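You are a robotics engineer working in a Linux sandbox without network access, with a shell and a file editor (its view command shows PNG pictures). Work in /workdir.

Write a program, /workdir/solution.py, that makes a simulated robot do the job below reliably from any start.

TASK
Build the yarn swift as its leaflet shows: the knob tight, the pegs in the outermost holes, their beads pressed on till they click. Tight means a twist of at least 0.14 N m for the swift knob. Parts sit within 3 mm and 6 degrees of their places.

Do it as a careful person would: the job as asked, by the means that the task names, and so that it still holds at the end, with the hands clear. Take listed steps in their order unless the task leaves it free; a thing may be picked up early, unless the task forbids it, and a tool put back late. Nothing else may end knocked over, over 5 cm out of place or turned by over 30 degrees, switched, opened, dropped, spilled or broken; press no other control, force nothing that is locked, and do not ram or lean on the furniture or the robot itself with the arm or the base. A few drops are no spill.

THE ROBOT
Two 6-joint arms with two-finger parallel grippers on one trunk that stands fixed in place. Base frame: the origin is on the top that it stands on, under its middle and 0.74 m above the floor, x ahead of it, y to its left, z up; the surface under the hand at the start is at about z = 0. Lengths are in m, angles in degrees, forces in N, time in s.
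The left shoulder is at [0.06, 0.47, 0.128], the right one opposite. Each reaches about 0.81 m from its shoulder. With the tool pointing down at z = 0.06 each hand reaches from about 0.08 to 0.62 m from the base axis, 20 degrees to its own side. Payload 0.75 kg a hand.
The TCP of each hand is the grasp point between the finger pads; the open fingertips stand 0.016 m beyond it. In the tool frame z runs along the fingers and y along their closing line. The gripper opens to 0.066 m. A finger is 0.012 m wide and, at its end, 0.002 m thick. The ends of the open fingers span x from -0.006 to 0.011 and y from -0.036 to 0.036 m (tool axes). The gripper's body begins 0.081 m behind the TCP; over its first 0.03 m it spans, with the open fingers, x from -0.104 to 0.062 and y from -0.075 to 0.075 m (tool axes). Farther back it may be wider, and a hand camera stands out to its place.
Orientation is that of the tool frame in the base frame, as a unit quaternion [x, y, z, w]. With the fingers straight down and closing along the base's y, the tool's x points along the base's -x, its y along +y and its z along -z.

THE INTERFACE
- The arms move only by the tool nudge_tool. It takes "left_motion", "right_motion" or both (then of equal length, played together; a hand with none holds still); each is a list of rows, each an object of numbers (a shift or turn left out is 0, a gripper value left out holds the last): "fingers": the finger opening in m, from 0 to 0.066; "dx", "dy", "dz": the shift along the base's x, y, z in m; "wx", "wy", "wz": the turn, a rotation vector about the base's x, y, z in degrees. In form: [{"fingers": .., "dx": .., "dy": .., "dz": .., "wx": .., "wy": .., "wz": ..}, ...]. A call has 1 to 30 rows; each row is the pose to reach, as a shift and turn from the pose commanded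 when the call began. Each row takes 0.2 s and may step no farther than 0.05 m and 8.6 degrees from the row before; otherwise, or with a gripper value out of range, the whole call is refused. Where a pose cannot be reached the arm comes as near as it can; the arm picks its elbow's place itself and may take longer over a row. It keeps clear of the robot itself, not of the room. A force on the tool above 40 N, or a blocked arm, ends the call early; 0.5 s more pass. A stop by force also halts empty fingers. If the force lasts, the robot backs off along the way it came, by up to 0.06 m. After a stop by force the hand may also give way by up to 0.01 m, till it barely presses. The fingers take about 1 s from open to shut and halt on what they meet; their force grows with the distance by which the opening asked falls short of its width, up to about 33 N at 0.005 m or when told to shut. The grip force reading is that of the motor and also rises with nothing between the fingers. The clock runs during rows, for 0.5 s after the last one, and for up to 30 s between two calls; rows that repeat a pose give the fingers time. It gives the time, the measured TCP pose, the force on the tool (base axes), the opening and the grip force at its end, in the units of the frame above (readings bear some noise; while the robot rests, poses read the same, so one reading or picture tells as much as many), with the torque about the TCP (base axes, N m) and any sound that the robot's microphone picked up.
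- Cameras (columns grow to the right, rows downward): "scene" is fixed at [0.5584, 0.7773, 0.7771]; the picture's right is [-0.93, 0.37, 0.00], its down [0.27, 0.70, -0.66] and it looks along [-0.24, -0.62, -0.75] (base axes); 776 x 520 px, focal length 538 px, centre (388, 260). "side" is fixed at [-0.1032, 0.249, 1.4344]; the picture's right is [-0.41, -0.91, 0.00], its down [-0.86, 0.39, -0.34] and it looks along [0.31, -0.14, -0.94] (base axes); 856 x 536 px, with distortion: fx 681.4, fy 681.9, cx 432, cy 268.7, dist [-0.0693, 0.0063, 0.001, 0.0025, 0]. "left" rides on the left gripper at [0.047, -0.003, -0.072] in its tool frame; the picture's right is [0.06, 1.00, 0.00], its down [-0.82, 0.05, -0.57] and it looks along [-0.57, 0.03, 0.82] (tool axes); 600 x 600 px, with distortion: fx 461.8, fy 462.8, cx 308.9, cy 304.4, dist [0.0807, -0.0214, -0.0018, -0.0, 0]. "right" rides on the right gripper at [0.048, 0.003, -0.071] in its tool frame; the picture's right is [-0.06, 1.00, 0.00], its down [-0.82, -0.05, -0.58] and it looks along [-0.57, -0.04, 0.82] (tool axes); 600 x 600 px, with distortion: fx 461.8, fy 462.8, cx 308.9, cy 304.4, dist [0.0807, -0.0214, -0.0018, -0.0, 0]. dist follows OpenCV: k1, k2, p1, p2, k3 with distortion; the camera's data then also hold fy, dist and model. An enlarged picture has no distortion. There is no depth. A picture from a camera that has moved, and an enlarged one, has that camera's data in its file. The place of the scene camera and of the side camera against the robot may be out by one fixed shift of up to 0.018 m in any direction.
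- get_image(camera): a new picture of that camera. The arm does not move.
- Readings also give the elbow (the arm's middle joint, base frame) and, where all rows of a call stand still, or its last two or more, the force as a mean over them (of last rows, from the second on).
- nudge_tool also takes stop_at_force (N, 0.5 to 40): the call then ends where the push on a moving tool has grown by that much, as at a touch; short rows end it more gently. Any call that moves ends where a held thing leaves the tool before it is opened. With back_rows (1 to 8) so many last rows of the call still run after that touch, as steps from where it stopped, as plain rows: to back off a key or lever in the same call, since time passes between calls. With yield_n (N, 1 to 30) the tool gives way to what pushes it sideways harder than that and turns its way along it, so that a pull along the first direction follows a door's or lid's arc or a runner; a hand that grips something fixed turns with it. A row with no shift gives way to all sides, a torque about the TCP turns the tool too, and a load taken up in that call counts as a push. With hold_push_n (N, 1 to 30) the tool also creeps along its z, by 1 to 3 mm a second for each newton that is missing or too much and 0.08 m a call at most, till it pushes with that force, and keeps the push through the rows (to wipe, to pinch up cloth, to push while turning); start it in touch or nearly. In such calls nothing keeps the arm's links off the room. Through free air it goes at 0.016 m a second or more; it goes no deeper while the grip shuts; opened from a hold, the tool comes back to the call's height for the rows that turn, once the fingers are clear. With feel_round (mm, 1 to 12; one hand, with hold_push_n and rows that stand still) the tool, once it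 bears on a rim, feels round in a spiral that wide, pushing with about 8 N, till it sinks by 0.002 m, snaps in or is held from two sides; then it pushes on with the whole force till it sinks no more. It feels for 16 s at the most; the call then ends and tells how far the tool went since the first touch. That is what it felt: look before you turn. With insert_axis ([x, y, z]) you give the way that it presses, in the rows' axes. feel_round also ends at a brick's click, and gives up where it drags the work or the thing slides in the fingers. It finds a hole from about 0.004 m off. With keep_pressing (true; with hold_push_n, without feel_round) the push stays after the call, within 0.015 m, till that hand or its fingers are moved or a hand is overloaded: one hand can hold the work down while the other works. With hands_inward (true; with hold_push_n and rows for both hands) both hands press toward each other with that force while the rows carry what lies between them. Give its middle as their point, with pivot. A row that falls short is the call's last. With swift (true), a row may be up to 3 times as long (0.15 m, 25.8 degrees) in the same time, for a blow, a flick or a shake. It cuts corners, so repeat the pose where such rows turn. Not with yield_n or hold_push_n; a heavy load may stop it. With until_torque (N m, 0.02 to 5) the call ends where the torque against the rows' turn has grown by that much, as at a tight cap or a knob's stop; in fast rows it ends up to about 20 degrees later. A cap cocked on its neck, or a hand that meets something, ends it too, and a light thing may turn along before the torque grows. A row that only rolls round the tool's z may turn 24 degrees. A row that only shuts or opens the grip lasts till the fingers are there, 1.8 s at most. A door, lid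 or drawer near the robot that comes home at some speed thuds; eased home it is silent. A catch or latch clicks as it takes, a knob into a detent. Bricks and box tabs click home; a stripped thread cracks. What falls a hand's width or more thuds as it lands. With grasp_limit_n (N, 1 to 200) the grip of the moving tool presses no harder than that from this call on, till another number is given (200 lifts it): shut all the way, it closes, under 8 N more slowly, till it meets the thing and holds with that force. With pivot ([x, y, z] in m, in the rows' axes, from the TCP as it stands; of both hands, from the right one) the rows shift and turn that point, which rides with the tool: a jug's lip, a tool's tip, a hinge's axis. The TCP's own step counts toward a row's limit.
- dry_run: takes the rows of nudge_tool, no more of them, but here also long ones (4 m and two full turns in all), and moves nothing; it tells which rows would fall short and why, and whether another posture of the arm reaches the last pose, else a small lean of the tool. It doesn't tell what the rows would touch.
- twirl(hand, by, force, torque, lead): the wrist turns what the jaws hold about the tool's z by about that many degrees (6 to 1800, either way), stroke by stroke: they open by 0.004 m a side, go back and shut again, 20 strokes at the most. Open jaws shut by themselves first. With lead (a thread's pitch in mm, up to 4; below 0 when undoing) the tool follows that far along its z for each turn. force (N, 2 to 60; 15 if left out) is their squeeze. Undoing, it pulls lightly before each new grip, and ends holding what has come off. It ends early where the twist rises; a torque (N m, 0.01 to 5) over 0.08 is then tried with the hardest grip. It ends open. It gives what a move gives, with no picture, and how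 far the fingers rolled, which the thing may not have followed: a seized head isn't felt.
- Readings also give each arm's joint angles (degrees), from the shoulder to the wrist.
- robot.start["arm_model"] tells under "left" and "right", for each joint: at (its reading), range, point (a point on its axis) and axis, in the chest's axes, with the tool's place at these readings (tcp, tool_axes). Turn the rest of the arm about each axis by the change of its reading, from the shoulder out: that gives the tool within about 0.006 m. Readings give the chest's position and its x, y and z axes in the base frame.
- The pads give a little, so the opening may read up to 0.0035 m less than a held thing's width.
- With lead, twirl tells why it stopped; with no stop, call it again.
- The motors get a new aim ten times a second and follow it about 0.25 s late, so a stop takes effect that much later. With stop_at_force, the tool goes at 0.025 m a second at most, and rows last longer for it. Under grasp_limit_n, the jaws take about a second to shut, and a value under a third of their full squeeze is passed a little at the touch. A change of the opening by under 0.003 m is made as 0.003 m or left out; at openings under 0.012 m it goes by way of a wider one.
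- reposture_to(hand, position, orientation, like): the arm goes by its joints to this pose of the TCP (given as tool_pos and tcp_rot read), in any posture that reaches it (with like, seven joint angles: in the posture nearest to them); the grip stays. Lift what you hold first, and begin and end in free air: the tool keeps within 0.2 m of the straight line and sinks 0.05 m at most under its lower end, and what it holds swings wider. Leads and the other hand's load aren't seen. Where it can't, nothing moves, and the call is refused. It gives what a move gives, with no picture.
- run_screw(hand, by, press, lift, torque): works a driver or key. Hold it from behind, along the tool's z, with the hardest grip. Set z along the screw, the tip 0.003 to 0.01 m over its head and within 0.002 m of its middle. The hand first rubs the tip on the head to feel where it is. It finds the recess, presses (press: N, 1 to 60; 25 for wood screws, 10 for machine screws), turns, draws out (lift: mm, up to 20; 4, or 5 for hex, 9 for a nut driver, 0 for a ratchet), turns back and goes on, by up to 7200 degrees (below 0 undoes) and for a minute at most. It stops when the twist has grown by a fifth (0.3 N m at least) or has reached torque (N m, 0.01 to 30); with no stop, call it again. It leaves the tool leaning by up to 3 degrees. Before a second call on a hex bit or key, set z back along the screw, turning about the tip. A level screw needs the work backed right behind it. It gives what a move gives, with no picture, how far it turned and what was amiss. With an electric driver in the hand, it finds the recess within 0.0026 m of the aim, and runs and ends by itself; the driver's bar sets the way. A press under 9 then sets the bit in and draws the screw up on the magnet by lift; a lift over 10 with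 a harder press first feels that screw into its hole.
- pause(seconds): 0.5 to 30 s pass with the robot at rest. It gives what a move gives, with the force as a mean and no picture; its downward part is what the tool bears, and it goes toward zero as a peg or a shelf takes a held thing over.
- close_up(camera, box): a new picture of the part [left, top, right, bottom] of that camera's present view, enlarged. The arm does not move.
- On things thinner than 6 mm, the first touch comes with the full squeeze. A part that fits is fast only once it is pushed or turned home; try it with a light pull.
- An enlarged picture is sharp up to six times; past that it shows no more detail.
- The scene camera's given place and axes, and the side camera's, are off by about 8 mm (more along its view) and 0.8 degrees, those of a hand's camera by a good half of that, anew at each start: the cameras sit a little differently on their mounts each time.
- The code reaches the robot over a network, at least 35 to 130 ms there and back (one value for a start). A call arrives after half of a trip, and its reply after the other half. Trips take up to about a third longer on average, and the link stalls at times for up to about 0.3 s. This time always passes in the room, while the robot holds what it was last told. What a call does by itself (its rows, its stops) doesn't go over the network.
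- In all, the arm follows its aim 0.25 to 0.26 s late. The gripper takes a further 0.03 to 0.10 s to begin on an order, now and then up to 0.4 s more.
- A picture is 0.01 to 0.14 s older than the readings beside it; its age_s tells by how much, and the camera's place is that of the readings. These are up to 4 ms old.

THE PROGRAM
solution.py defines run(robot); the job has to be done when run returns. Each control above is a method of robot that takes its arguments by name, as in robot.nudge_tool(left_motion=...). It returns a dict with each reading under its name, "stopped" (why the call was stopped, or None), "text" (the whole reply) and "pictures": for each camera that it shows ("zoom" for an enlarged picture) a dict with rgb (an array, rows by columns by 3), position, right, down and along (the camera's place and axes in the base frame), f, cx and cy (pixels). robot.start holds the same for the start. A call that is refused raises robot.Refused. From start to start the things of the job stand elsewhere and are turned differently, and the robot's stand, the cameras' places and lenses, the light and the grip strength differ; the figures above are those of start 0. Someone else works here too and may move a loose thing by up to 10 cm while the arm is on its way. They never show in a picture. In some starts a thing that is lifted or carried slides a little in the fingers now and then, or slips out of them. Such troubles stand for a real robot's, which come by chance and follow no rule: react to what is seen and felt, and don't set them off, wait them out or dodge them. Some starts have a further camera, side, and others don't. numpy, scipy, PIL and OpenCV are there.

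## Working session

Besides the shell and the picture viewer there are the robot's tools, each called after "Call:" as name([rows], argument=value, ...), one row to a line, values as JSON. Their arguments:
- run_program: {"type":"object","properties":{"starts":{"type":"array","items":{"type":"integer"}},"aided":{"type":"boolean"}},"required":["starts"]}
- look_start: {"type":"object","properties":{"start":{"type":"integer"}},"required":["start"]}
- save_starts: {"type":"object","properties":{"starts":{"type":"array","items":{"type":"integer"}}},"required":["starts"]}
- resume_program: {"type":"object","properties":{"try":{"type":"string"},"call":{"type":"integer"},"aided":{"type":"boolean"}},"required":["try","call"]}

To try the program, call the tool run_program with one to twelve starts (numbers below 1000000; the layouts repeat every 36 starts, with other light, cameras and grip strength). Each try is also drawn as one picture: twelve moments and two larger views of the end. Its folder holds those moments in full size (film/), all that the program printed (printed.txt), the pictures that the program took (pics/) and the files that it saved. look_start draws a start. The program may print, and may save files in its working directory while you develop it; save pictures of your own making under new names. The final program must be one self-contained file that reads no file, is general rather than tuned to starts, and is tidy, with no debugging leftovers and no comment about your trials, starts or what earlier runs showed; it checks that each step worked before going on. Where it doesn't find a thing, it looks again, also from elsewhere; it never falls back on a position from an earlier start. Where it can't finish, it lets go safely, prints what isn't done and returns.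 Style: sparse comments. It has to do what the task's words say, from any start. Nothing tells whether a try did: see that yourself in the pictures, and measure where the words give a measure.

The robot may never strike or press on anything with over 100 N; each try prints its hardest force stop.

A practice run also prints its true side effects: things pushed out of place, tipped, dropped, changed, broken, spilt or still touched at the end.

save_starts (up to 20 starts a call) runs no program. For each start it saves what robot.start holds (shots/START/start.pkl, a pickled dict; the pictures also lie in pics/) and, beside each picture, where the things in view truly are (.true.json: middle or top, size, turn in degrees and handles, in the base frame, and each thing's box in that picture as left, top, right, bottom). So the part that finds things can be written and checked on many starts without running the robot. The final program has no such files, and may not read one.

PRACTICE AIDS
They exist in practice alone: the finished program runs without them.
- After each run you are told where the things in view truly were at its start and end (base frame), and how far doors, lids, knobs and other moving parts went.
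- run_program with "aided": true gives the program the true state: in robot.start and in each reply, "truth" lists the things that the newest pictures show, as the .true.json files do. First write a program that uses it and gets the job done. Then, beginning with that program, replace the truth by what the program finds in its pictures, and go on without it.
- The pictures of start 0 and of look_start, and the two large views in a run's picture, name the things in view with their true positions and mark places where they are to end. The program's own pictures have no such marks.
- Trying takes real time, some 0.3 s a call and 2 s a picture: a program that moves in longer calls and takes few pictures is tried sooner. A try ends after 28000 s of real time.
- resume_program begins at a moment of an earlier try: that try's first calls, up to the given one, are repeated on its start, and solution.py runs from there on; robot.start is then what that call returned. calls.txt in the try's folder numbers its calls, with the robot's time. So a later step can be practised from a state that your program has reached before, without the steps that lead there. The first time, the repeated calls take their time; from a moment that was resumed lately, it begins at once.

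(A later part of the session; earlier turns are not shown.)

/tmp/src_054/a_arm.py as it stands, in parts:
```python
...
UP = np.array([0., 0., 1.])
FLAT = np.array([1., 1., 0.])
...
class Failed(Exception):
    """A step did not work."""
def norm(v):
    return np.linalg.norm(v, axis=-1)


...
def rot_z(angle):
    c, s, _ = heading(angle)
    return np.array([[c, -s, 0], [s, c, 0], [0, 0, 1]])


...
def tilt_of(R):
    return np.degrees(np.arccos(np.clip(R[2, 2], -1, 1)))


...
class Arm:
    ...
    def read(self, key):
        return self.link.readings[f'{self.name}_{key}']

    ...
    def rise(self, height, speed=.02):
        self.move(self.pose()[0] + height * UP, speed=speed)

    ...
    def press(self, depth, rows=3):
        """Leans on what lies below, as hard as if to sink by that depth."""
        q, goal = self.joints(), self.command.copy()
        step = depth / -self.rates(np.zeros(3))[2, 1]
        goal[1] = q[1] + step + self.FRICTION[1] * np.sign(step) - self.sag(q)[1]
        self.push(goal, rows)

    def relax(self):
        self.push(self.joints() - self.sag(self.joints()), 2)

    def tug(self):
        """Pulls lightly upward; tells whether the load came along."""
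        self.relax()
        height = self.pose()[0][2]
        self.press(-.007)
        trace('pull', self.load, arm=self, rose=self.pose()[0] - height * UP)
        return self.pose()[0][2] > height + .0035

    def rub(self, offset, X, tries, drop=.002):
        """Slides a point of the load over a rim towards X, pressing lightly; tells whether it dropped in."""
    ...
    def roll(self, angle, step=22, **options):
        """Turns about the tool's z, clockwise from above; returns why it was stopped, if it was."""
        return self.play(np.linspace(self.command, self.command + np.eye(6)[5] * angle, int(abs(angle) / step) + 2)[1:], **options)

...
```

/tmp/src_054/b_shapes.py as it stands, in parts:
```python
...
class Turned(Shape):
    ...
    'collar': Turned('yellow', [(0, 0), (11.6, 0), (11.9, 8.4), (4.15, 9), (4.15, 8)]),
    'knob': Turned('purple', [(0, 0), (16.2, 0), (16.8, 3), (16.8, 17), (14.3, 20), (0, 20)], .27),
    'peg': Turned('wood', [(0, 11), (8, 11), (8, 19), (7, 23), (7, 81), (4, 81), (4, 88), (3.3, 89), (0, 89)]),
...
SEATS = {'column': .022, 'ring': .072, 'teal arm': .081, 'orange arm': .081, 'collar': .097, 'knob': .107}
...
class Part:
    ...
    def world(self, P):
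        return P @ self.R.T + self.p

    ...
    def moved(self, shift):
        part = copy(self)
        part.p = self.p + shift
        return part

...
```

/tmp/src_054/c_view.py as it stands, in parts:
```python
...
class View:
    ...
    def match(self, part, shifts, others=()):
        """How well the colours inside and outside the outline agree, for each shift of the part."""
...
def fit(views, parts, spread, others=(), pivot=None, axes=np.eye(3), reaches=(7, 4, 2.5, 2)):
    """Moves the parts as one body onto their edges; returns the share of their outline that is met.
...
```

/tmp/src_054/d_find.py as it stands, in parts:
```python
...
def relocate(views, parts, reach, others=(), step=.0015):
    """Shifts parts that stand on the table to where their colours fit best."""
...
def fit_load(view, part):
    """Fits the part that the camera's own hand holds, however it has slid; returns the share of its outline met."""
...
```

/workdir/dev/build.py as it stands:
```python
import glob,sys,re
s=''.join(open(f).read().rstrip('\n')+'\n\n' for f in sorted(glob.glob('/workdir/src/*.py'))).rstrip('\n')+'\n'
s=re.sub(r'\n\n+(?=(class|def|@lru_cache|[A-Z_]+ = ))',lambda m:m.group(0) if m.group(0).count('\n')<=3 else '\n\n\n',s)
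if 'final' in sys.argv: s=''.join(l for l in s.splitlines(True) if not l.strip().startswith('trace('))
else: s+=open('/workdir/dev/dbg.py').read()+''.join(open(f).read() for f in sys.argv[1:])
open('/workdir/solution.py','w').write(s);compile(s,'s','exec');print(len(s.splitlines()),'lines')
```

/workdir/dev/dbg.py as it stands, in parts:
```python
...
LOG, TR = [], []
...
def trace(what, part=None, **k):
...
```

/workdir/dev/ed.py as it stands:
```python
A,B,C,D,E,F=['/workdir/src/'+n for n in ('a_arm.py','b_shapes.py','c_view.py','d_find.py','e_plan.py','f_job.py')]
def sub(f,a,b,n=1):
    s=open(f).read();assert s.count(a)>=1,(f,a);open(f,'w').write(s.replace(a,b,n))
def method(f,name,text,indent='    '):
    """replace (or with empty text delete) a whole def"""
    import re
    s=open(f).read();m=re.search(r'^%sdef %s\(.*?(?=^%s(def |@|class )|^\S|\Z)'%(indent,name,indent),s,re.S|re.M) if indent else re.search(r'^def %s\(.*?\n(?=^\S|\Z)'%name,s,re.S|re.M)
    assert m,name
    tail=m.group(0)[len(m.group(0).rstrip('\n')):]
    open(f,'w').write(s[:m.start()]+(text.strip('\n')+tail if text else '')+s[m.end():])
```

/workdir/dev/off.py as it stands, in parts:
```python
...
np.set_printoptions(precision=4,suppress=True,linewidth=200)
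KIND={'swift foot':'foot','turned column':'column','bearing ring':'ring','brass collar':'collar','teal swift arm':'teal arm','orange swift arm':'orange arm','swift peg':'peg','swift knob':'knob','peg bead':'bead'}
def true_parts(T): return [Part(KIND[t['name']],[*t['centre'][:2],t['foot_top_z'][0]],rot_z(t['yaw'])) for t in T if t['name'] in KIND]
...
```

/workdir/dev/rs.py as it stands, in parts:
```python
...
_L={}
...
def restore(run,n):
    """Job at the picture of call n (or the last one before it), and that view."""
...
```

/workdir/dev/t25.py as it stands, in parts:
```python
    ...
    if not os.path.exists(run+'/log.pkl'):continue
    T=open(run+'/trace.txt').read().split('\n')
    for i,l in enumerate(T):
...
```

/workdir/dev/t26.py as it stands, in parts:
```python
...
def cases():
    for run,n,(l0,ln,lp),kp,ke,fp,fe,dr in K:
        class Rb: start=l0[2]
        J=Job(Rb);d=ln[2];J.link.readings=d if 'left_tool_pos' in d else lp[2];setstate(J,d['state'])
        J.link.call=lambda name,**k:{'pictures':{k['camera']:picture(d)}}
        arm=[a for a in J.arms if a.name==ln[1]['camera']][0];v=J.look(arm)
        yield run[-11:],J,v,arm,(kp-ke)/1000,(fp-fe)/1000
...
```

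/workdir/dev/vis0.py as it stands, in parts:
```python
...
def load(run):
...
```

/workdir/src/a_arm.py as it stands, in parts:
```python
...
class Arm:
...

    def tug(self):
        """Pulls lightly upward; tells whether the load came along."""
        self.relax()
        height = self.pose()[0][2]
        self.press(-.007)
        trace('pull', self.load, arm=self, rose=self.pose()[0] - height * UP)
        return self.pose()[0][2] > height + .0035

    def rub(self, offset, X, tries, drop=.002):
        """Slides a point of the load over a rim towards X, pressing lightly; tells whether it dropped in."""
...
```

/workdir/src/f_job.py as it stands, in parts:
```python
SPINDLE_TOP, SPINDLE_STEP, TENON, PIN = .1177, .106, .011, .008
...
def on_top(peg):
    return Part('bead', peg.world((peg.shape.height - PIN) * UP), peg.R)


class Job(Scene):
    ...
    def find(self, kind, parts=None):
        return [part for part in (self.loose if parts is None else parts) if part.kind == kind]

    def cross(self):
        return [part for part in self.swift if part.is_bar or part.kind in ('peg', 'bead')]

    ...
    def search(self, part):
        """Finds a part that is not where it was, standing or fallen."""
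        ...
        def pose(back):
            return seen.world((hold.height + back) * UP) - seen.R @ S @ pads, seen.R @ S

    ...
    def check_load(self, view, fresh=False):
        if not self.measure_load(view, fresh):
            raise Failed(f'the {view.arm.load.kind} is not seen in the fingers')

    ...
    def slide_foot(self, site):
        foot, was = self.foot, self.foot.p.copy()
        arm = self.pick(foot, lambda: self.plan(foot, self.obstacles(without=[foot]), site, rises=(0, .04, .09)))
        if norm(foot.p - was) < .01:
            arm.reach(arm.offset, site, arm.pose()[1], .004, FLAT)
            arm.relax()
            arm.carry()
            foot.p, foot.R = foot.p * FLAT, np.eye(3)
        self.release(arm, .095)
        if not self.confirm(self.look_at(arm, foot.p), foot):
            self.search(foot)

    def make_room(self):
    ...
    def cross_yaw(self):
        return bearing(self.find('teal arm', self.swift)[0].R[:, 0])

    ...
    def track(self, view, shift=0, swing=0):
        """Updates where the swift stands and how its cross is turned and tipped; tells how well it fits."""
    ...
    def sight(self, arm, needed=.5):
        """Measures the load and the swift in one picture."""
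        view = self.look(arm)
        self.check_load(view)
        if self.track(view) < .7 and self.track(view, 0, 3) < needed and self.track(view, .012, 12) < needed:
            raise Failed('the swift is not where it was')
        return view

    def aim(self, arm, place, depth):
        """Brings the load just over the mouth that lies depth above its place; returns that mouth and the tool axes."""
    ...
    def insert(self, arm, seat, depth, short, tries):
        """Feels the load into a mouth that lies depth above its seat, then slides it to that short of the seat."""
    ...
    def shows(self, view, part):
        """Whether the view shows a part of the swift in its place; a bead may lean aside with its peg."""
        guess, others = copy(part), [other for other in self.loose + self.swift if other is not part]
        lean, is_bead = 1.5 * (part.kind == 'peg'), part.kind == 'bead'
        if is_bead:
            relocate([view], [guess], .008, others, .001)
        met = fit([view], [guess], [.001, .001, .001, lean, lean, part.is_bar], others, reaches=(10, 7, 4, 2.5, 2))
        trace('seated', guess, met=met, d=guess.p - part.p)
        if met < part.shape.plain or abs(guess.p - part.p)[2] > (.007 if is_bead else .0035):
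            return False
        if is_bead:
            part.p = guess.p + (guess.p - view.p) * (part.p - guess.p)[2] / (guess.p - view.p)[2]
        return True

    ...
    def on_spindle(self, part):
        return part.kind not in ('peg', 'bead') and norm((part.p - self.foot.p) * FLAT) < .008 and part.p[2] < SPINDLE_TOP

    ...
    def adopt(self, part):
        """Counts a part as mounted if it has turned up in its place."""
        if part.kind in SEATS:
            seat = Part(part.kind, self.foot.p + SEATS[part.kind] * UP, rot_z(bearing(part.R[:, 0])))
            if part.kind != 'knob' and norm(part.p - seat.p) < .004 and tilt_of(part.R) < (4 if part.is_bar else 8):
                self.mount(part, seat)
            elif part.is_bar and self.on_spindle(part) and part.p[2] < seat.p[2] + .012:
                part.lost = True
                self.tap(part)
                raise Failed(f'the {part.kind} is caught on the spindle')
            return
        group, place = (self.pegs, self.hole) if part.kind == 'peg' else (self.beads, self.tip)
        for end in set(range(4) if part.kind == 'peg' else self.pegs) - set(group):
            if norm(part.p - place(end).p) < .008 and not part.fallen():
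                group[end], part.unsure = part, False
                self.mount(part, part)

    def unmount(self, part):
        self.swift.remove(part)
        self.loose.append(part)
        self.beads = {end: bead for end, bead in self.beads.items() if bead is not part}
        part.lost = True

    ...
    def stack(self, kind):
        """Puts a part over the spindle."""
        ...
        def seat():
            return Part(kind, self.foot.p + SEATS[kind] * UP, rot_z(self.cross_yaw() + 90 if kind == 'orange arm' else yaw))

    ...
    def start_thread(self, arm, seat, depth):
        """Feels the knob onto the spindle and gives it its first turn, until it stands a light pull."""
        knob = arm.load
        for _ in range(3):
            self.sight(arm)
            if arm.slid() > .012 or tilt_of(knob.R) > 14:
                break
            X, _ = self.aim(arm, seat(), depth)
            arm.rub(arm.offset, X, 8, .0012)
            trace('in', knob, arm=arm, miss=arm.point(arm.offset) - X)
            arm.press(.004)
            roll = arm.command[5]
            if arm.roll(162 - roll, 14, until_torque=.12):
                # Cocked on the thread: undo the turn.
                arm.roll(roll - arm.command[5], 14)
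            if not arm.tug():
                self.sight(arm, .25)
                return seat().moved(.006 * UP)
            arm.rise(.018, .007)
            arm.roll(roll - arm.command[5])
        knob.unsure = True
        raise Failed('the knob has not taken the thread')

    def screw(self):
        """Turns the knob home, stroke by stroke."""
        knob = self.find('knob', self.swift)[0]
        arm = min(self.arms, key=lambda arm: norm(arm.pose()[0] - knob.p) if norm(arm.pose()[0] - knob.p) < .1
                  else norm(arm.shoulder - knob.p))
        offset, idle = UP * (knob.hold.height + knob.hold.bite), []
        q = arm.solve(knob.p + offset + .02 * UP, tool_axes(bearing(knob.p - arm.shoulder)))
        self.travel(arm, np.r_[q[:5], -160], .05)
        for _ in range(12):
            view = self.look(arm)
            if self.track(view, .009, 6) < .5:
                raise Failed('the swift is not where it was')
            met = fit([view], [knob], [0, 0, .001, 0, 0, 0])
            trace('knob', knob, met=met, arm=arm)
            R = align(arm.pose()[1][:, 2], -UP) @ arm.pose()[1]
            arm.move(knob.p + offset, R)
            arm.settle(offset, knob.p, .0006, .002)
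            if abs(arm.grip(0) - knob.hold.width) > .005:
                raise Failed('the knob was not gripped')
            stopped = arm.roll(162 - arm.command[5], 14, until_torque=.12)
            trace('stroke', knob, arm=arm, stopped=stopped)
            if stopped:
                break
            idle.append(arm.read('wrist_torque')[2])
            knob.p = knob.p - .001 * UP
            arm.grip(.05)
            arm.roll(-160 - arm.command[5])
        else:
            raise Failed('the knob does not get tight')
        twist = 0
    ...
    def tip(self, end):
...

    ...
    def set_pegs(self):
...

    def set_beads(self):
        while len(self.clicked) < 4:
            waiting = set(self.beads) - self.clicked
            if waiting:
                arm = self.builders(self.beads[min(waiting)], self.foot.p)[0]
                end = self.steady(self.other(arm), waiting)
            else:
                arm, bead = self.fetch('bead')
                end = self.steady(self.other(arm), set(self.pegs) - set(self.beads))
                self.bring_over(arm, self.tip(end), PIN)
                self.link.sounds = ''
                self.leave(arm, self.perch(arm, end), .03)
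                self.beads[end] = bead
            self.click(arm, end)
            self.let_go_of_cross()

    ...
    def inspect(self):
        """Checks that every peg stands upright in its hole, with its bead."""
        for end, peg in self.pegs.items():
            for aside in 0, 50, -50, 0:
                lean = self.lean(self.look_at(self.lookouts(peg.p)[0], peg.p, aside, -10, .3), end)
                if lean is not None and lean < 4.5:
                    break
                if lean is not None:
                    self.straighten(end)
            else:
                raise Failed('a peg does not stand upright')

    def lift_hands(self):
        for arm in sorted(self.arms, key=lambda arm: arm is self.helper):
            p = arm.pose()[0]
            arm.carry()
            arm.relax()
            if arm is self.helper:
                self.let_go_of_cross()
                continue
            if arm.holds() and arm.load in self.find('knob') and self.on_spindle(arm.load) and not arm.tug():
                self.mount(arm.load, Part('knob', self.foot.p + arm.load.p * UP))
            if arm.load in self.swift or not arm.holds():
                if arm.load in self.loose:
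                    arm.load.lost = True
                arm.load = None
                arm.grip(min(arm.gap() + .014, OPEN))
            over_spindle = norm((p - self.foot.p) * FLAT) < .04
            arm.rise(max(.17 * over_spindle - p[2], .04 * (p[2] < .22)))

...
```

View /workdir/view/m.png

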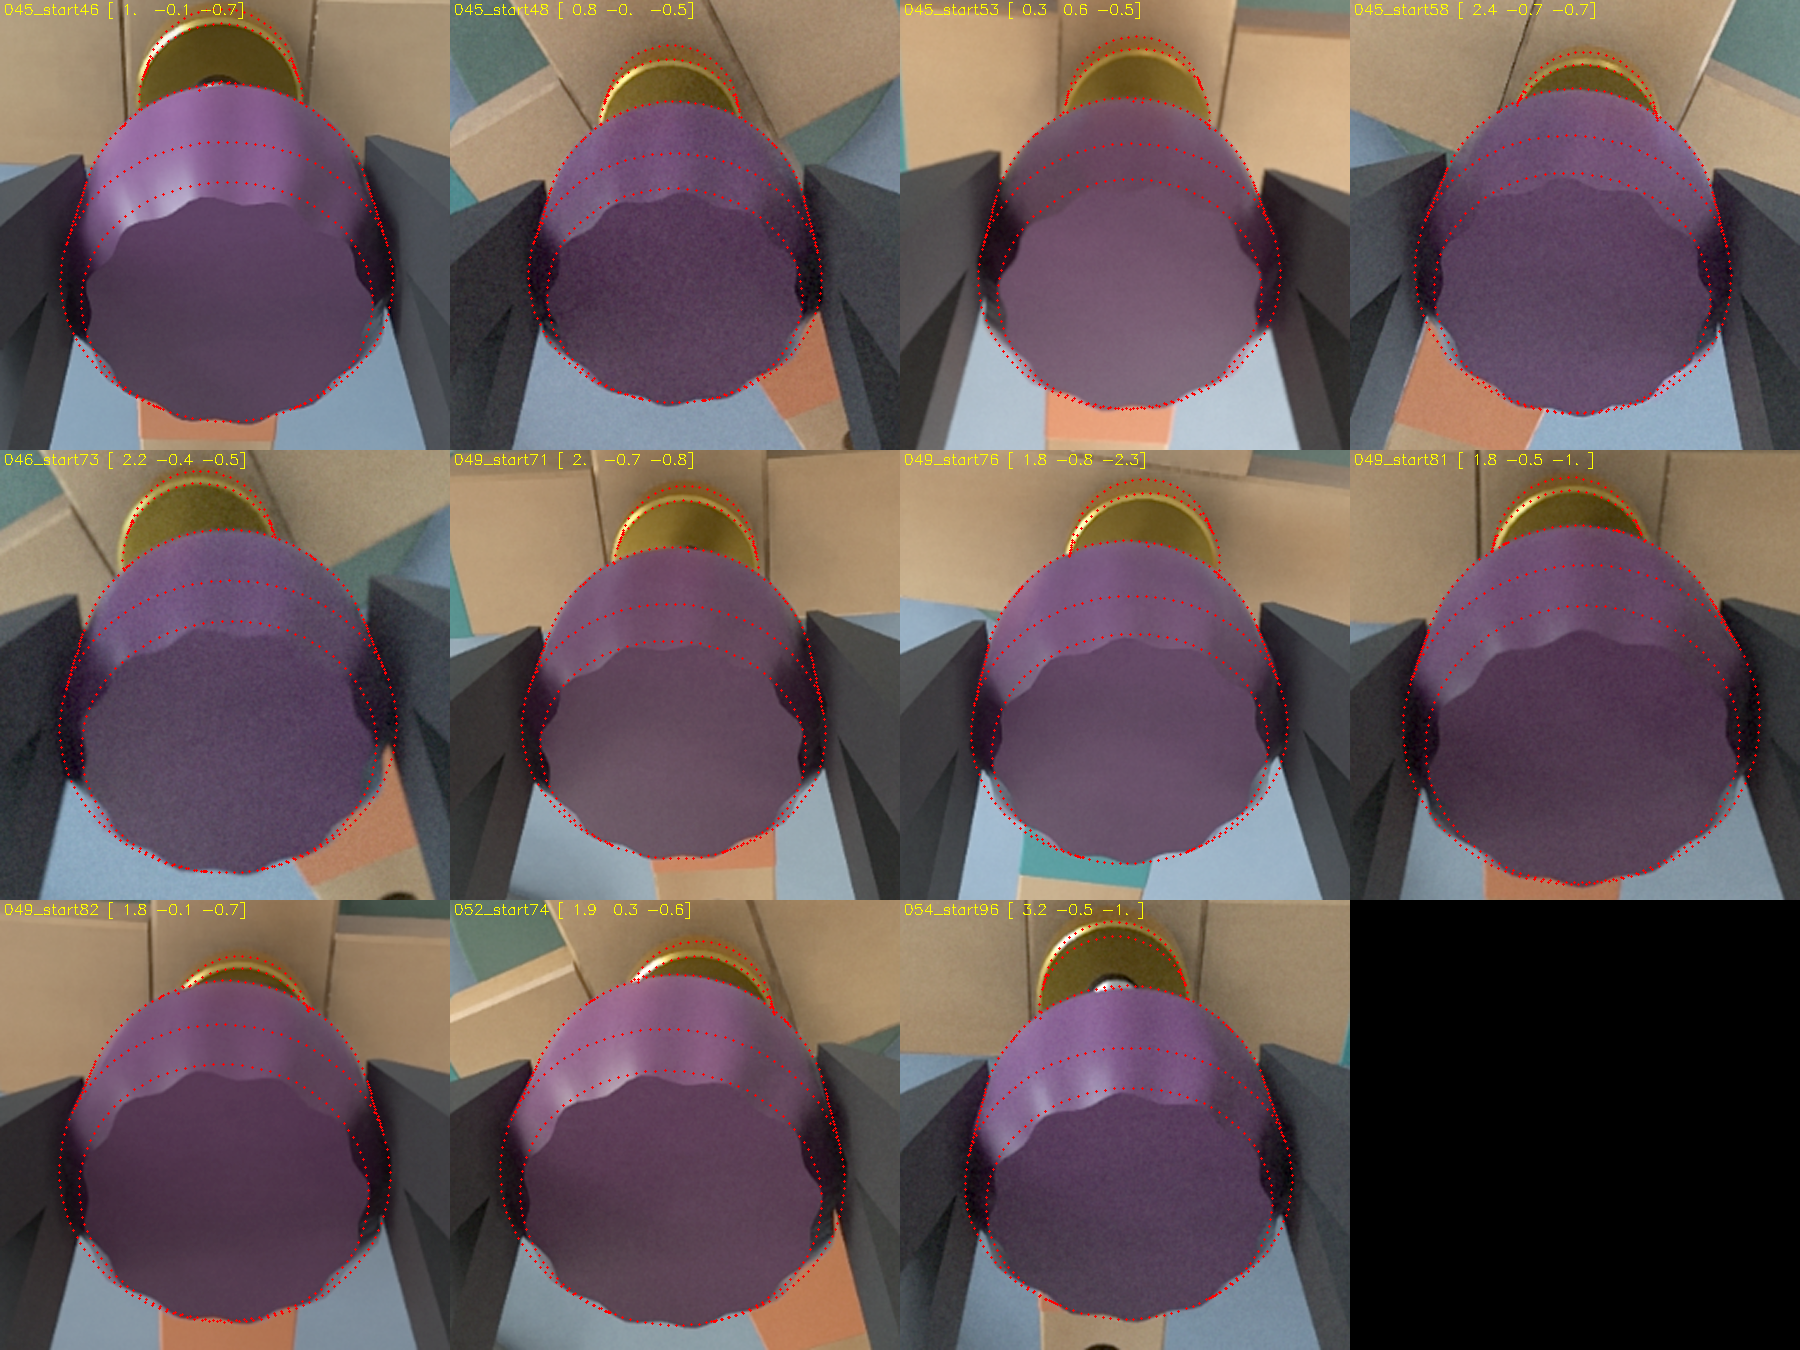

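```bash
cd /workdir/dev && cat > t27.py <<'E'
from t26 import *
C=list(cases())
for name,J,v,arm,kt,ft in C:
    J.check_load(v);J.track(v)
def test(profile):
    S=Turned('purple',profile,.27);E=[];M=[];E2=[]
    for name,J,v,arm,kt,ft in C:
        k=copy(arm.load);k.shape=S;R=arm.pose()[1]
        M.append(fit_load(v,k));hub=J.cross()[0].world(.008*UP)
        E.append(((k.p-kt)-(J.foot.p-ft))@R*1000);E2.append(((k.p-kt)-((hub+J.foot.p)/2-ft)*FLAT)@R*1000)
    print(profile[1:-1],'met %.3f min %.2f'%(np.mean(M),min(M)),np.mean(E,0).round(2),np.std(E,0).round(2),np.std(E2,0).round(2),np.max(norm(np.array(E)[:,:2])).round(1),flush=True)
for p in [[(16.2,0),(16.8,3),(16.8,17),(14.3,20)],[(16.2,0),(16.8,3),(16.3,16),(13.8,20)],[(16.2,0),(16.8,3),(16.3,16),(13.3,20)],[(16,0),(16.3,3),(16.3,16),(13.6,20)],[(16.5,0),(16.5,15),(13.6,20)],[(17,0),(16.3,15),(13.6,20)],[(16,0),(16,15),(13.6,20)],[(16.5,0),(16,16.5),(13.6,20)],[(15.5,0),(16.5,2),(16,16.5),(13.6,20)]]:
    test([(0,0),*p,(0,20)])
E
time python3 t27.py
```

```text
[(16.2, 0), (16.8, 3), (16.8, 17), (14.3, 20)] met 0.461 min 0.37 [ 0.96  0.07 -0.9 ] [0.67 0.47 0.42] [0.56 0.52 0.42] 3.2
[(16.2, 0), (16.8, 3), (16.3, 16), (13.8, 20)] met 0.503 min 0.42 [ 1.33  0.08 -2.08] [0.71 0.46 0.58] [0.6  0.52 0.58] 3.7
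[(16.2, 0), (16.8, 3), (16.3, 16), (13.3, 20)] met 0.505 min 0.41 [ 1.56  0.09 -2.76] [0.72 0.48 0.57] [0.61 0.54 0.57] 3.7
[(16, 0), (16.3, 3), (16.3, 16), (13.6, 20)] met 0.506 min 0.42 [ 2.01  0.12 -3.25] [0.72 0.48 0.58] [0.6  0.54 0.58] 4.4
[(16.5, 0), (16.5, 15), (13.6, 20)] met 0.495 min 0.42 [ 1.11  0.08 -2.29] [0.69 0.48 0.55] [0.58 0.53 0.56] 3.2
[(17, 0), (16.3, 15), (13.6, 20)] met 0.452 min 0.36 [ 0.18  0.06 -1.3 ] [0.72 0.49 0.78] [0.61 0.54 0.78] 2.0
[(16, 0), (16, 15), (13.6, 20)] met 0.455 min 0.36 [ 1.88  0.13 -3.06] [0.69 0.49 0.78] [0.58 0.56 0.78] 4.0
[(16.5, 0), (16, 16.5), (13.6, 20)] met 0.490 min 0.38 [ 1.07  0.09 -2.22] [0.69 0.48 0.55] [0.58 0.54 0.55] 3.1
[(15.5, 0), (16.5, 2), (16, 16.5), (13.6, 20)] met 0.498 min 0.38 [ 1.85  0.1  -2.74] [0.72 0.47 0.62] [0.62 0.53 0.62] 4.2
real	0m39.809s
user	0m39.180s
sys	0m0.807s
```

```bash
cd /workdir/dev && sed -i '$d' t27.py && sed -i '$d' t27.py && cat >> t27.py <<'E'
for p in eval(sys.argv[1]): test([(0,0),*p,(0,20)])
E
python3 t27.py "[[(17,0),(17,15),(14,20)],[(17,0),(17,16),(14,20)],[(17,0),(16.7,16),(14,20)],[(17,0),(16.7,15.5),(14.3,20)],[(16.8,0),(16.8,15.5),(14,20)],[(16.8,0),(16.5,16),(14,20)],[(16.8,0),(17,2),(16.5,16),(14.2,20)],[(16.6,0),(17,3),(16.6,16),(14.3,20)],[(16.8,0),(16.8,14),(14.4,20)]]"
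```

```text
[(17, 0), (17, 15), (14, 20)] met 0.499 min 0.43 [-0.03  0.05 -0.61] [0.73 0.49 0.5 ] [0.6  0.53 0.5 ] 2.3
[(17, 0), (17, 16), (14, 20)] met 0.503 min 0.42 [-0.07  0.04 -0.42] [0.71 0.49 0.52] [0.59 0.53 0.52] 2.1
[(17, 0), (16.7, 16), (14, 20)] met 0.489 min 0.38 [-0.04  0.07 -0.55] [0.7  0.48 0.52] [0.57 0.53 0.52] 2.1
[(17, 0), (16.7, 15.5), (14.3, 20)] met 0.486 min 0.39 [-0.16  0.06 -0.16] [0.71 0.49 0.54] [0.59 0.53 0.54] 1.9
[(16.8, 0), (16.8, 15.5), (14, 20)] met 0.486 min 0.40 [ 0.35  0.07 -1.02] [0.73 0.49 0.52] [0.6  0.54 0.52] 2.6
[(16.8, 0), (16.5, 16), (14, 20)] met 0.478 min 0.36 [ 0.34  0.08 -1.01] [0.7  0.48 0.52] [0.58 0.53 0.52] 2.5
[(16.8, 0), (17, 2), (16.5, 16), (14.2, 20)] met 0.504 min 0.40 [ 0.22  0.06 -0.6 ] [0.69 0.48 0.5 ] [0.57 0.53 0.5 ] 2.4
[(16.6, 0), (17, 3), (16.6, 16), (14.3, 20)] met 0.525 min 0.41 [ 0.47  0.06 -0.75] [0.69 0.47 0.46] [0.57 0.52 0.46] 2.6
[(16.8, 0), (16.8, 14), (14.4, 20)] met 0.482 min 0.39 [ 0.13  0.06 -0.35] [0.72 0.49 0.66] [0.6  0.54 0.67] 2.1
```

```bash
cd /workdir && python3 - <<'E'
import sys;sys.path.insert(0,'dev')
from ed import *
sub(B,"[(0, 0), (16.2, 0), (16.8, 3), (16.8, 17), (14.3, 20), (0, 20)], .27)","[(0, 0), (17, 0), (17, 16), (14, 20), (0, 20)], .27)")
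E
python3 dev/build.py; cd dev; head -24 off.py; cat > t28.py <<'E'
from rs import *
import re,collections
pos=collections.defaultdict(list);neg=collections.defaultdict(list)
def score(J,v,part):
    guess, others = copy(part), [o for o in J.loose + J.swift if o is not part]
    lean, is_bead = 1.5 * (part.kind == 'peg'), part.kind == 'bead'
    if is_bead: relocate([v], [guess], .008, others, .001)
    met = fit([v], [guess], [.001, .001, .001, lean, lean, part.is_bar], others, reaches=(10, 7, 4, 2.5, 2))
    return round(float(met),2),round(float(v.match(guess,np.zeros((1,3)),others)[0]),2)
for run in sorted(glob.glob('/workdir/runs/05[134]_*')+glob.glob('/workdir/runs/049_*')):
    T=open(run+'/trace.txt').read().split('\n')
    for i,l in enumerate(T):
        w=l.split()
        if w[2:3]!=['seated']:continue
        kind=re.search(r'seated (.*?) \[',l).group(1);n=int(w[0]);J,v=restore(run,n);J.track(v,.006,6)
        parts=J.find(kind,J.swift)
        if not parts:continue
        p=min(parts,key=lambda p:norm((p.p-v.arm.pose()[0])*FLAT))
        if kind=='bead': p.p=J.tip([e for e in J.beads if J.beads[e] is p][0]).p if 'click' in l else p.p
        pos[kind].append((*score(J,v,p),run[-3:],n))
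        ks=list(SEATS)
        if kind in ks[:-1]:
            k=ks[ks.index(kind)+1];q=Part(k,J.foot.p+SEATS[k]*UP,rot_z(J.cross_yaw()+90) if k=='orange arm' else None)
            if k=='knob':q.p=q.p+.006*UP
            neg[k].append((*score(J,v,q),run[-3:],n))
        if kind=='peg':
            neg['bead'].append((*score(J,v,on_top(p)),run[-3:],n))
            J.swift.remove(p)
    sys.modules['rs']._L.clear()
for k in pos:
    P=pos[k];N=neg[k]
    print(k,len(P),'met',sorted(P)[:4],'\n   match',sorted(P,key=lambda x:x[1])[:5])
    if N:print('   NEG met',sorted(N)[-3:],'match',sorted(N,key=lambda x:x[1])[-3:])
E
time python3 t28.py
```

```text
2502 lines
import sys,glob,pickle,time,os
sys.path.insert(0,'/workdir/dev')
for f in sorted(glob.glob('/workdir/src/*.py')): exec(compile(open(f).read(),f,'exec'))
from mos import mosaic
np.set_printoptions(precision=4,suppress=True,linewidth=200)
KIND={'swift foot':'foot','turned column':'column','bearing ring':'ring','brass collar':'collar','teal swift arm':'teal arm','orange swift arm':'orange arm','swift peg':'peg','swift knob':'knob','peg bead':'bead'}
def true_parts(T): return [Part(KIND[t['name']],[*t['centre'][:2],t['foot_top_z'][0]],rot_z(t['yaw'])) for t in T if t['name'] in KIND]
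def readlog(run):
    LOG=pickle.load(open(run+'/log.pkl','rb'));fs=sorted((f for f in glob.glob(run+'/pics/*.png') if not f.split('/')[-1].startswith('000_')),key=lambda f:int(f.split('/')[-1].split('_')[0]))
    L=[l for l in LOG[1:] if l[2]['pictures']];fs=fs[len(fs)-len(L):]
    for l,f in zip(L,fs): l[2]['file']=f
    return LOG
def picture(d):
    pic=dict(list(d['pictures'].values())[0]);pic['rgb']=cv2.imread(d['file'])[:,:,::-1].copy();return pic
def views(run):
    LOG=readlog(run)
    class Rb: start=LOG[0][2]
    link=Link(Rb);arms={n:Arm(link,n) for n in('left','right')};V=[];T={}
    for name,kw,d,tag in LOG[1:]:
        if 'left_tool_pos' in d: link.readings=d
        if d['pictures']:
            v=View(arms[kw['camera']],picture(d));v.tag=tag;v.n=d['n'];v.truth=d.get('truth');V.append(v)
            for t in d.get('truth',[]): T.setdefault((t['name'],tuple(t['centre'])),t)
    return list(arms.values()),V,list(T.values())
column 34 met [(0.82, 0.97, 't93', 168), (0.85, 0.89, 't82', 141), (0.86, 0.98, 't48', 117), (0.86, 0.98, 't83', 145)] 
   match [(0.91, 0.77, 't91', 184), (0.91, 0.78, 't97', 125), (0.9, 0.82, 't87', 149), (0.88, 0.83, 't38', 139), (0.91, 0.83, 't94', 134)]
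ring 34 met [(0.72, 0.98, '102', 154), (0.72, 0.99, 't84', 161), (0.72, 0.99, 't85', 128), (0.73, 0.99, 't95', 139)] 
   match [(0.88, 0.95, 't94', 158), (0.83, 0.97, 't97', 146), (0.86, 0.98, 't75', 157), (0.87, 0.98, 't76', 141), (0.81, 0.98, 't78', 178)]
   NEG met [(0.91, -0.0, 't75', 136), (0.91, -0.0, 't84', 122), (0.91, -0.0, 't85', 104)] match [(0.87, 0.01, 't84', 136), (0.82, 0.01, 't38', 139), (0.39, 0.02, 't80', 119)]
teal arm 34 met [(0.86, 0.92, '102', 179), (0.91, 0.94, 't84', 170), (0.93, 0.92, 't83', 193), (0.94, 0.94, '119', 223)] 
   match [(0.96, 0.84, 't79', 169), (0.98, 0.88, 't80', 162), (0.98, 0.88, 't38', 185), (0.97, 0.88, 't98', 178), (0.97, 0.89, '109', 148)]
   NEG met [(0.31, 0.03, '103', 158), (0.34, 0.0, 't48', 140), (0.37, 0.0, 't86', 142)] match [(0.09, 0.03, '101', 170), (0.31, 0.03, '103', 158), (0.07, 0.03, 't98', 158)]
orange arm 34 met [(0.59, 0.8, 't92', 171), (0.8, 0.89, 't76', 187), (0.83, 0.88, 't48', 185), (0.87, 0.86, 't71', 194)] 
   match [(0.59, 0.8, 't92', 171), (0.9, 0.82, 't80', 185), (0.97, 0.82, '119', 242), (0.98, 0.83, 't79', 190), (0.96, 0.84, 't91', 252)]
   NEG met [(0.29, -0.05, '109', 148), (0.3, -0.06, 't92', 150), (0.33, -0.05, 't38', 185)] match [(0.1, 0.0, 't94', 178), (0.15, 0.01, 't78', 201), (0.14, 0.03, '100', 207)]
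collar 34 met [(0.39, 0.87, 't68', 207), (0.52, 0.92, '104', 203), (0.57, 0.9, 't80', 208), (0.65, 0.95, '101', 232)] 
   match [(0.91, 0.83, 't83', 237), (0.39, 0.87, 't68', 207), (0.92, 0.87, 't94', 223), (0.9, 0.89, 't78', 244), (0.92, 0.89, 't48', 235)]
   NEG met [(0.32, 0.0, '109', 166), (0.32, 0.0, 't96', 190), (0.48, 0.0, 't38', 202)] match [(0.11, 0.0, 't97', 187), (0.16, -0.0, 't98', 197), (0.21, -0.0, 't99', 189)]
knob 67 met [(0.35, -0.0, 't96', 238), (0.41, 0.98, '104', 228), (0.43, 0.98, 't86', 237), (0.44, 0.98, 't99', 232)] 
   match [(0.35, -0.0, 't96', 238), (0.55, 0.95, 't87', 330), (0.55, 0.95, 't92', 289), (0.56, 0.95, 't94', 294), (0.6, 0.96, 't71', 318)]
   NEG met [(0.35, 0.0, 't96', 211), (0.4, 0.0, 't86', 213), (0.51, -0.0, 't48', 235)] match [(0.12, -0.0, 't97', 212), (0.2, -0.0, 't98', 222), (0.22, 0.0, 't99', 207)]
peg 132 met [(0.72, 0.1, 't38', 388), (0.74, 0.4, 't76', 488), (0.76, 0.13, 't38', 349), (0.78, 0.03, 't93', 426)] 
   match [(0.8, -0.04, '102', 424), (0.81, -0.01, '109', 398), (0.83, -0.01, '104', 358), (0.82, -0.0, 't82', 472), (0.82, 0.0, 't38', 426)]
bead 264 met [(0.71, 1.0, 't48', 506), (0.72, 1.0, '119', 604), (0.75, 0.95, 't76', 678), (0.77, 1.0, 't79', 572)] 
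   match [(0.92, 0.72, '100', 582), (0.86, 0.73, '100', 591), (0.86, 0.85, 't78', 625), (0.92, 0.85, 't78', 634), (0.83, 0.85, 't78', 678)]
   NEG met [(0.41, 0.0, 't94', 332), (0.47, 0.0, 't48', 348), (0.49, 0.0, 't48', 466)] match [(0.09, -0.0, 't99', 409), (0.12, -0.0, 't99', 447), (0.12, 0.04, 't83', 358)]
real	3m0.543s
user	2m52.621s
sys	0m6.737s
```

```bash
cd /workdir && python3 - <<'E'
import sys;sys.path.insert(0,'dev')
from ed import *
sub(F,"""        if met < part.shape.plain or abs(guess.p - part.p)[2] > (.007 if is_bead else .0035):
            return False
""","""        # A peg has the colour of the arm behind it.
        coloured = part.kind == 'peg' or view.match(guess, np.zeros((1, 3)), others)[0] > .4
        if not coloured or met < part.shape.plain or abs(guess.p - part.p)[2] > (.007 if is_bead else .0035):
            return False
""")
sub(F,'''until it stands a light pull."""''','''until it has sunk onto the thread."""''')
sub(F,"""            if not arm.tug():
                self.sight(arm, .25)
                return seat().moved(.006 * UP)
            arm.rise(.018, .007)
            arm.roll(roll - arm.command[5])
""","""            arm.relax()
            self.sight(arm, .25)
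            if knob.p[2] < SPINDLE_TOP - .0012:
                return seat().moved(.006 * UP)
            arm.roll(roll - arm.command[5], 14)
            arm.rise(.018, .007)
""")
sub(F," and self.on_spindle(arm.load) and not arm.tug():"," and self.on_spindle(arm.load):")
sub(A,'''    def tug(self):
        """Pulls lightly upward; tells whether the load came along."""
        self.relax()
        height = self.pose()[0][2]
        self.press(-.007)
        trace('pull', self.load, arm=self, rose=self.pose()[0] - height * UP)
        return self.pose()[0][2] > height + .0035

''','')
sub(F,"""        knob = self.find('knob', self.swift)[0]
        arm = min(""","""        self.stack('knob')
        knob = self.find('knob', self.swift)[0]
        arm = min(""")
sub(F,"""            met = fit([view], [knob], [0, 0, .001, 0, 0, 0])
            trace('knob', knob, met=met, arm=arm)
""","""            met = fit([view], [knob], [0, 0, .001, 0, 0, 0])
            trace('knob', knob, met=met, arm=arm)
            if not self.shows(view, knob):
                self.unmount(knob)
                raise Failed('the knob has come off')
""")
sub(F,"""                raise Failed('the knob was not gripped')
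            stopped""","""                raise Failed('the knob was not gripped')
            if knob.unsure and not idle:
                arm.press(.004)
            stopped""")
sub(F,"""            if part.kind != 'knob' and norm(part.p - seat.p) < .004 and tilt_of(part.R) < (4 if part.is_bar else 8):
""","""            if part.kind == 'knob':
                seat.p[2] = np.clip(part.p[2], seat.p[2], SPINDLE_TOP - .002)
            if norm(part.p - seat.p) < .004 and tilt_of(part.R) < (4 if part.is_bar else 8):
""")
sub(F,"""        self.beads = {end: bead for end, bead in self.beads.items() if bead is not part}
""","""        self.pegs, self.beads = ({end: other for end, other in group.items() if other is not part} for group in (self.pegs, self.beads))
""")
sub(F,"""    def set_beads(self):
        while""","""    def set_beads(self):
        self.set_pegs()
        while""")
sub(F,"""            else:
                raise Failed('a peg does not stand upright')
""","""            else:
                if lean is None and end not in self.beads:
                    self.unmount(peg)
                raise Failed('a peg does not stand upright')
""")
E
grep -n "def places_aloft" -A40 src/d_find.py; tail -30 dev/drop.py; grep -n "tug" src/* dev/dbg.py
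```

```text
124:def places_aloft(views, kind, table, known, hints):
125-    """Likely places of a part that leans against other things or lies on them."""
126-    model = Part(kind, np.zeros(3)).lay(0, 0, 0)
127-    if model.is_bar:
128-        groups = [((a + b) / 2, [turn(roll * unit(b - a)) @ align(heading(0), unit(b - a)) for roll in range(0, 360, 15)])
129-                  for a, b in combinations(blobs(views, model.shape.band, table, known), 2) if abs(norm(b - a) - .115) < .025]
130-    else:
131-        tilts = range(0, {'bead': 1, 'peg': 181, 'knob': 181}.get(kind, 91), 15)
132-        turns = [rot_z(toward) @ rot_y(tilt) for tilt in tilts
133-                 for toward in np.linspace(0, 360, int(1 + 18 * heading(tilt)[1]), endpoint=False)]
134-        spots = [hint.middle() + .006 * UP for hint in hints] + blobs(views, model.shape.colour, table, known)
135-        groups = [(spot, turns) for spot in spots]
136-    places = []
137-    for spot, turns in groups:
138-        guesses = [copy(model).shift(model.middle(), np.r_[spot - model.middle(), turn_of(R)]) for R in turns]
139-        places += likeliest(views[-3:], guesses, grid(.012, .004, np.eye(3)), 6 + 6 * model.is_bar, known)
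140-    for place in places:
141-        place.hold = BAR_ON_EDGE if place.is_bar and abs(place.R[2, 1]) > abs(place.R[2, 2]) else place.hold
142-        place.score = merit(views, place, known, 6 * (kind != 'bead')) - .08
143-    level = [copy(place).face(UP) for place in sorted(places, key=lambda place: -place.score)[:2] if not place.is_bar]
144-    for place in level:
145-        place.score = merit(views, place, known, 0) - .03
146-    return places + level
147-
148-
149-def detect(views, wanted, table, known=(), fallen=False):
150-    """Finds the wanted number of each kind of part on the table, apart from the known ones."""
151-    places = []
152-    for kind in sorted(set(wanted) | ({'bead', 'collar'} if {'bead', 'collar'} & set(wanted) else set())):
153-        model = Part(kind, .009 * UP * (kind == 'peg'))
154-        places += bar_places(views, kind, table, fallen) if model.is_bar else round_places(views, [model], table)
155-        if fallen and kind in wanted and kind not in ('foot', 'bead') and not model.is_bar:
156-            places += round_places(views, [copy(model).lay(0, toward, 90) for toward in range(0, 180, 10)], table)
157-    for place in places:
158-        place.score = merit(views, place, known)
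159-        if fallen and place.kind == 'peg':
160-            # The table's edge looks like a lying peg, and a standing one hardly shows against its holder.
161-            place.score += -.3 * (table.at(table.room, place.middle()) < .012) if place.fallen() else .1
162-    taken = []
163-    for place in sorted(places, key=lambda place: -place.score):
164-        if place.score > .18 and all(norm((place.middle() - other.middle())[:2]) > .015 or other.p[2] > .03

_follow = Arm.follow
DROPS = {}
def _dropping(arm, legs, speed=.035, fingers=None):
    caller = [sys._getframe(k).f_code.co_name for k in (1, 2, 3)]
    if not DROPS:
        DROPS['rng'] = rng = np.random.default_rng(int(abs(LOG[0][2]['left_tool_pos'][0]) * 1e4) + SEED)
        DROPS['kinds'] = list(rng.choice(KINDS, NDROP, replace=False))
        TR.append('drops ' + str(DROPS['kinds']))
    rng = DROPS['rng']
    if arm.load and arm.load.kind in DROPS['kinds'] and caller[0] == 'drive' and caller[2] in ('stack', 'bring_over', 'fetch'):
        if caller[2] != 'fetch' or rng.random() < .5:
            DROPS['kinds'].remove(arm.load.kind)
            way = [q for leg in legs for q in leg]
            k = len(way) if rng.random() < .3 else int(rng.integers(3, len(way)))
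            _follow(arm, [way[:k]], speed, fingers)
            arm.carry(); TR.append('%d DROP %s at %s' % (SPY.n, arm.load.kind, _f(arm.load.p)))
            arm.play([arm.command], arm.gap() + .008); arm.play([arm.command] * 3); arm.play([arm.command], 0)
            raise Failed('dropped ' + arm.load.kind)
    _follow(arm, legs, speed, fingers)
Arm.follow = _dropping
SEED, NDROP, KINDS = 1, 2, ['peg', 'bead']
```

```bash
cd /workdir && cat dev/dbg.py | tail -40; cat > dev/x_knob.py <<'E'

_aim, _shows, _steps, _start = Job.aim, Job.shows, Job.steps, Job.start_thread
X_ = {'n': 0}
def _mode(): return MODES[round(LOG[0][2]['left_tool_pos'][0], 4)] if round(LOG[0][2]['left_tool_pos'][0], 4) in MODES else int(abs(LOG[0][2]['left_tool_pos'][0]) * 1e4) % 3
def _aim2(self, arm, place, depth):
    if place.kind == 'knob' and not X_['n'] and _mode() in (0, 2):
        X_['n'] = 1; TR.append('MODE %d' % _mode())
        place = place.moved(np.array([.004, .003, 0]))
        if _mode() == 2:
            X_['fake'] = True
    return _aim(self, arm, place, depth)
def _start2(self, arm, seat, depth):
    if _mode() == 2 and not X_['n']:
        self.sight(arm); X, R = self.aim(arm, seat(), depth); arm.rub(arm.offset, X, 2, .0012)
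        return seat().moved(.006 * UP)
    return _start(self, arm, seat, depth)
def _shows2(self, view, part):
    if part.kind == 'knob' and _mode() == 1 and sys._getframe(1).f_code.co_name == 'screw' and not X_['n']:
        X_['n'] = 1; TR.append('MODE 1'); return False
    return _shows(self, view, part)
Job.aim, Job.shows, Job.start_thread = _aim2, _shows2, _start2
Job.steps = lambda self: _steps(self)[:8]
MODES = {}
E
python3 - <<'E'
import pickle,glob
for s in range(95,105):
    r=glob.glob('/workdir/runs/054_start%d'%s)[0];L=pickle.load(open(r+'/log.pkl','rb'));x=L[0][2]['left_tool_pos'][0];print(s,x,int(abs(x)*1e4)%3)
E
python3 dev/build.py dev/x_knob.py
```

```text
    if part is not None:
        o.append('%s %s' % (part.kind, _f(part.p)))
        T = [t for t in SPY.truth or [] if KIND.get(t['name']) == part.kind]
        if T and what in ('confirm', 'gripped', 'load', 'seated', 'found', 'knob', 'track', 'peg'):
            c = part.world(UP * (part.shape.height / 2)); t = min(T, key=lambda t: norm(t['centre'] - c))
            o.append('err%s tilt%d/%.1f' % (_f(c - t['centre']), t['tilt'], tilt_of(part.R)))
    a = k.pop('arm', None)
    if a:
        o.append('%s g%.1f F%s' % (a.name[0], a.read('finger_gap') * 1000, str(a.read('wrist_force')).replace(' ', '')))
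        if what in ('stroke', 'tight'): o.append('T%.2f q6 %.1f %s' % (a.read('wrist_torque')[2], a.joints()[5], _f(a.pose()[0])))
        if what in ('gripped', 'load'): o.append('off' + _f(a.offset))
    if 'plan' in k: p = k.pop('plan'); o.append('cost%.1f pitch%.0f' % (p.cost, 180 - tilt_of(p.R)))
    if 'cross' in k:
        c = k.pop('cross')
        if c:
            t = [t for t in SPY.truth or [] if KIND.get(t['name']) == 'teal arm']
            o.append('yaw%.1f tilt%.1f' % (bearing(c[0].R[:, 0]), tilt_of(c[0].R)) + (' (%d,%d)' % (t[0]['yaw'], t[0]['tilt']) if t else ''))
    if 'view' in k:
        v, j = k.pop('view'), k.pop('job'); c = copy(part); oth = [p for p in j.loose + j.swift if p is not part]
        m = fit([v], [c], [.0005, .0005, .002, 0, 0, 0], oth); o.append('met%.2f d%s match%.2f' % (m, _f(c.p - part.p), v.match(c, np.zeros((1, 3)), oth)[0]))
    TR.append(' '.join(o + ['%s=%s' % (n, _f(v)) for n, v in k.items()]))
_run = run
def run(robot):
    global SPY
    SPY = Spy(robot); t0 = time.process_time()
    try: _run(SPY)
    except Exception:
        e = traceback.format_exc(); TR.append(e); print(' '.join(l.split()[-1] for l in e.split('\n') if ', line' in l), e.strip().split('\n')[-1][:200])
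    finally:
        j = JOB[0]; pickle.dump(LOG, open('log.pkl', 'wb')); open('trace.txt', 'w').write('\n'.join(TR) + '\n')
        if j and j.table: pickle.dump((j.table.__dict__, j.fixed, _state(j)), open('end.pkl', 'wb'))
        first, mv = {}, {}
        for l in LOG:
            for t in l[2].get('truth') or []:
                n = t['name']
                if n in KIND or 'pillar' in n or 'brick' in n and 'leaflet' not in n: continue
                c = np.array(t.get('centre', t.get('top'))); first.setdefault(n, c); d = norm(c - first[n])
                if d > .0025 and d > mv.get(n, (0, 0))[0] / 1000 + .002: mv[n] = (int(d * 1000), mv.get(n, (0, l[2].get('n')))[1])
        if mv: print('MOVED', mv)
        print('cpu %.0f s, %d calls, %d mounted' % (time.process_time() - t0, SPY.n, len(j.swift) if j else 0), [' '.join(l.split()[:1] + l.split()[3:])[:48] for l in TR if 'FAILED' in l][:8])
95 0.3 0
96 0.3332 2
97 0.3955 1
98 0.3002 2
99 0.3005 2
100 0.2825 1
101 0.3353 2
102 0.2844 0
103 0.396 0
104 0.3383 2
2531 lines
```

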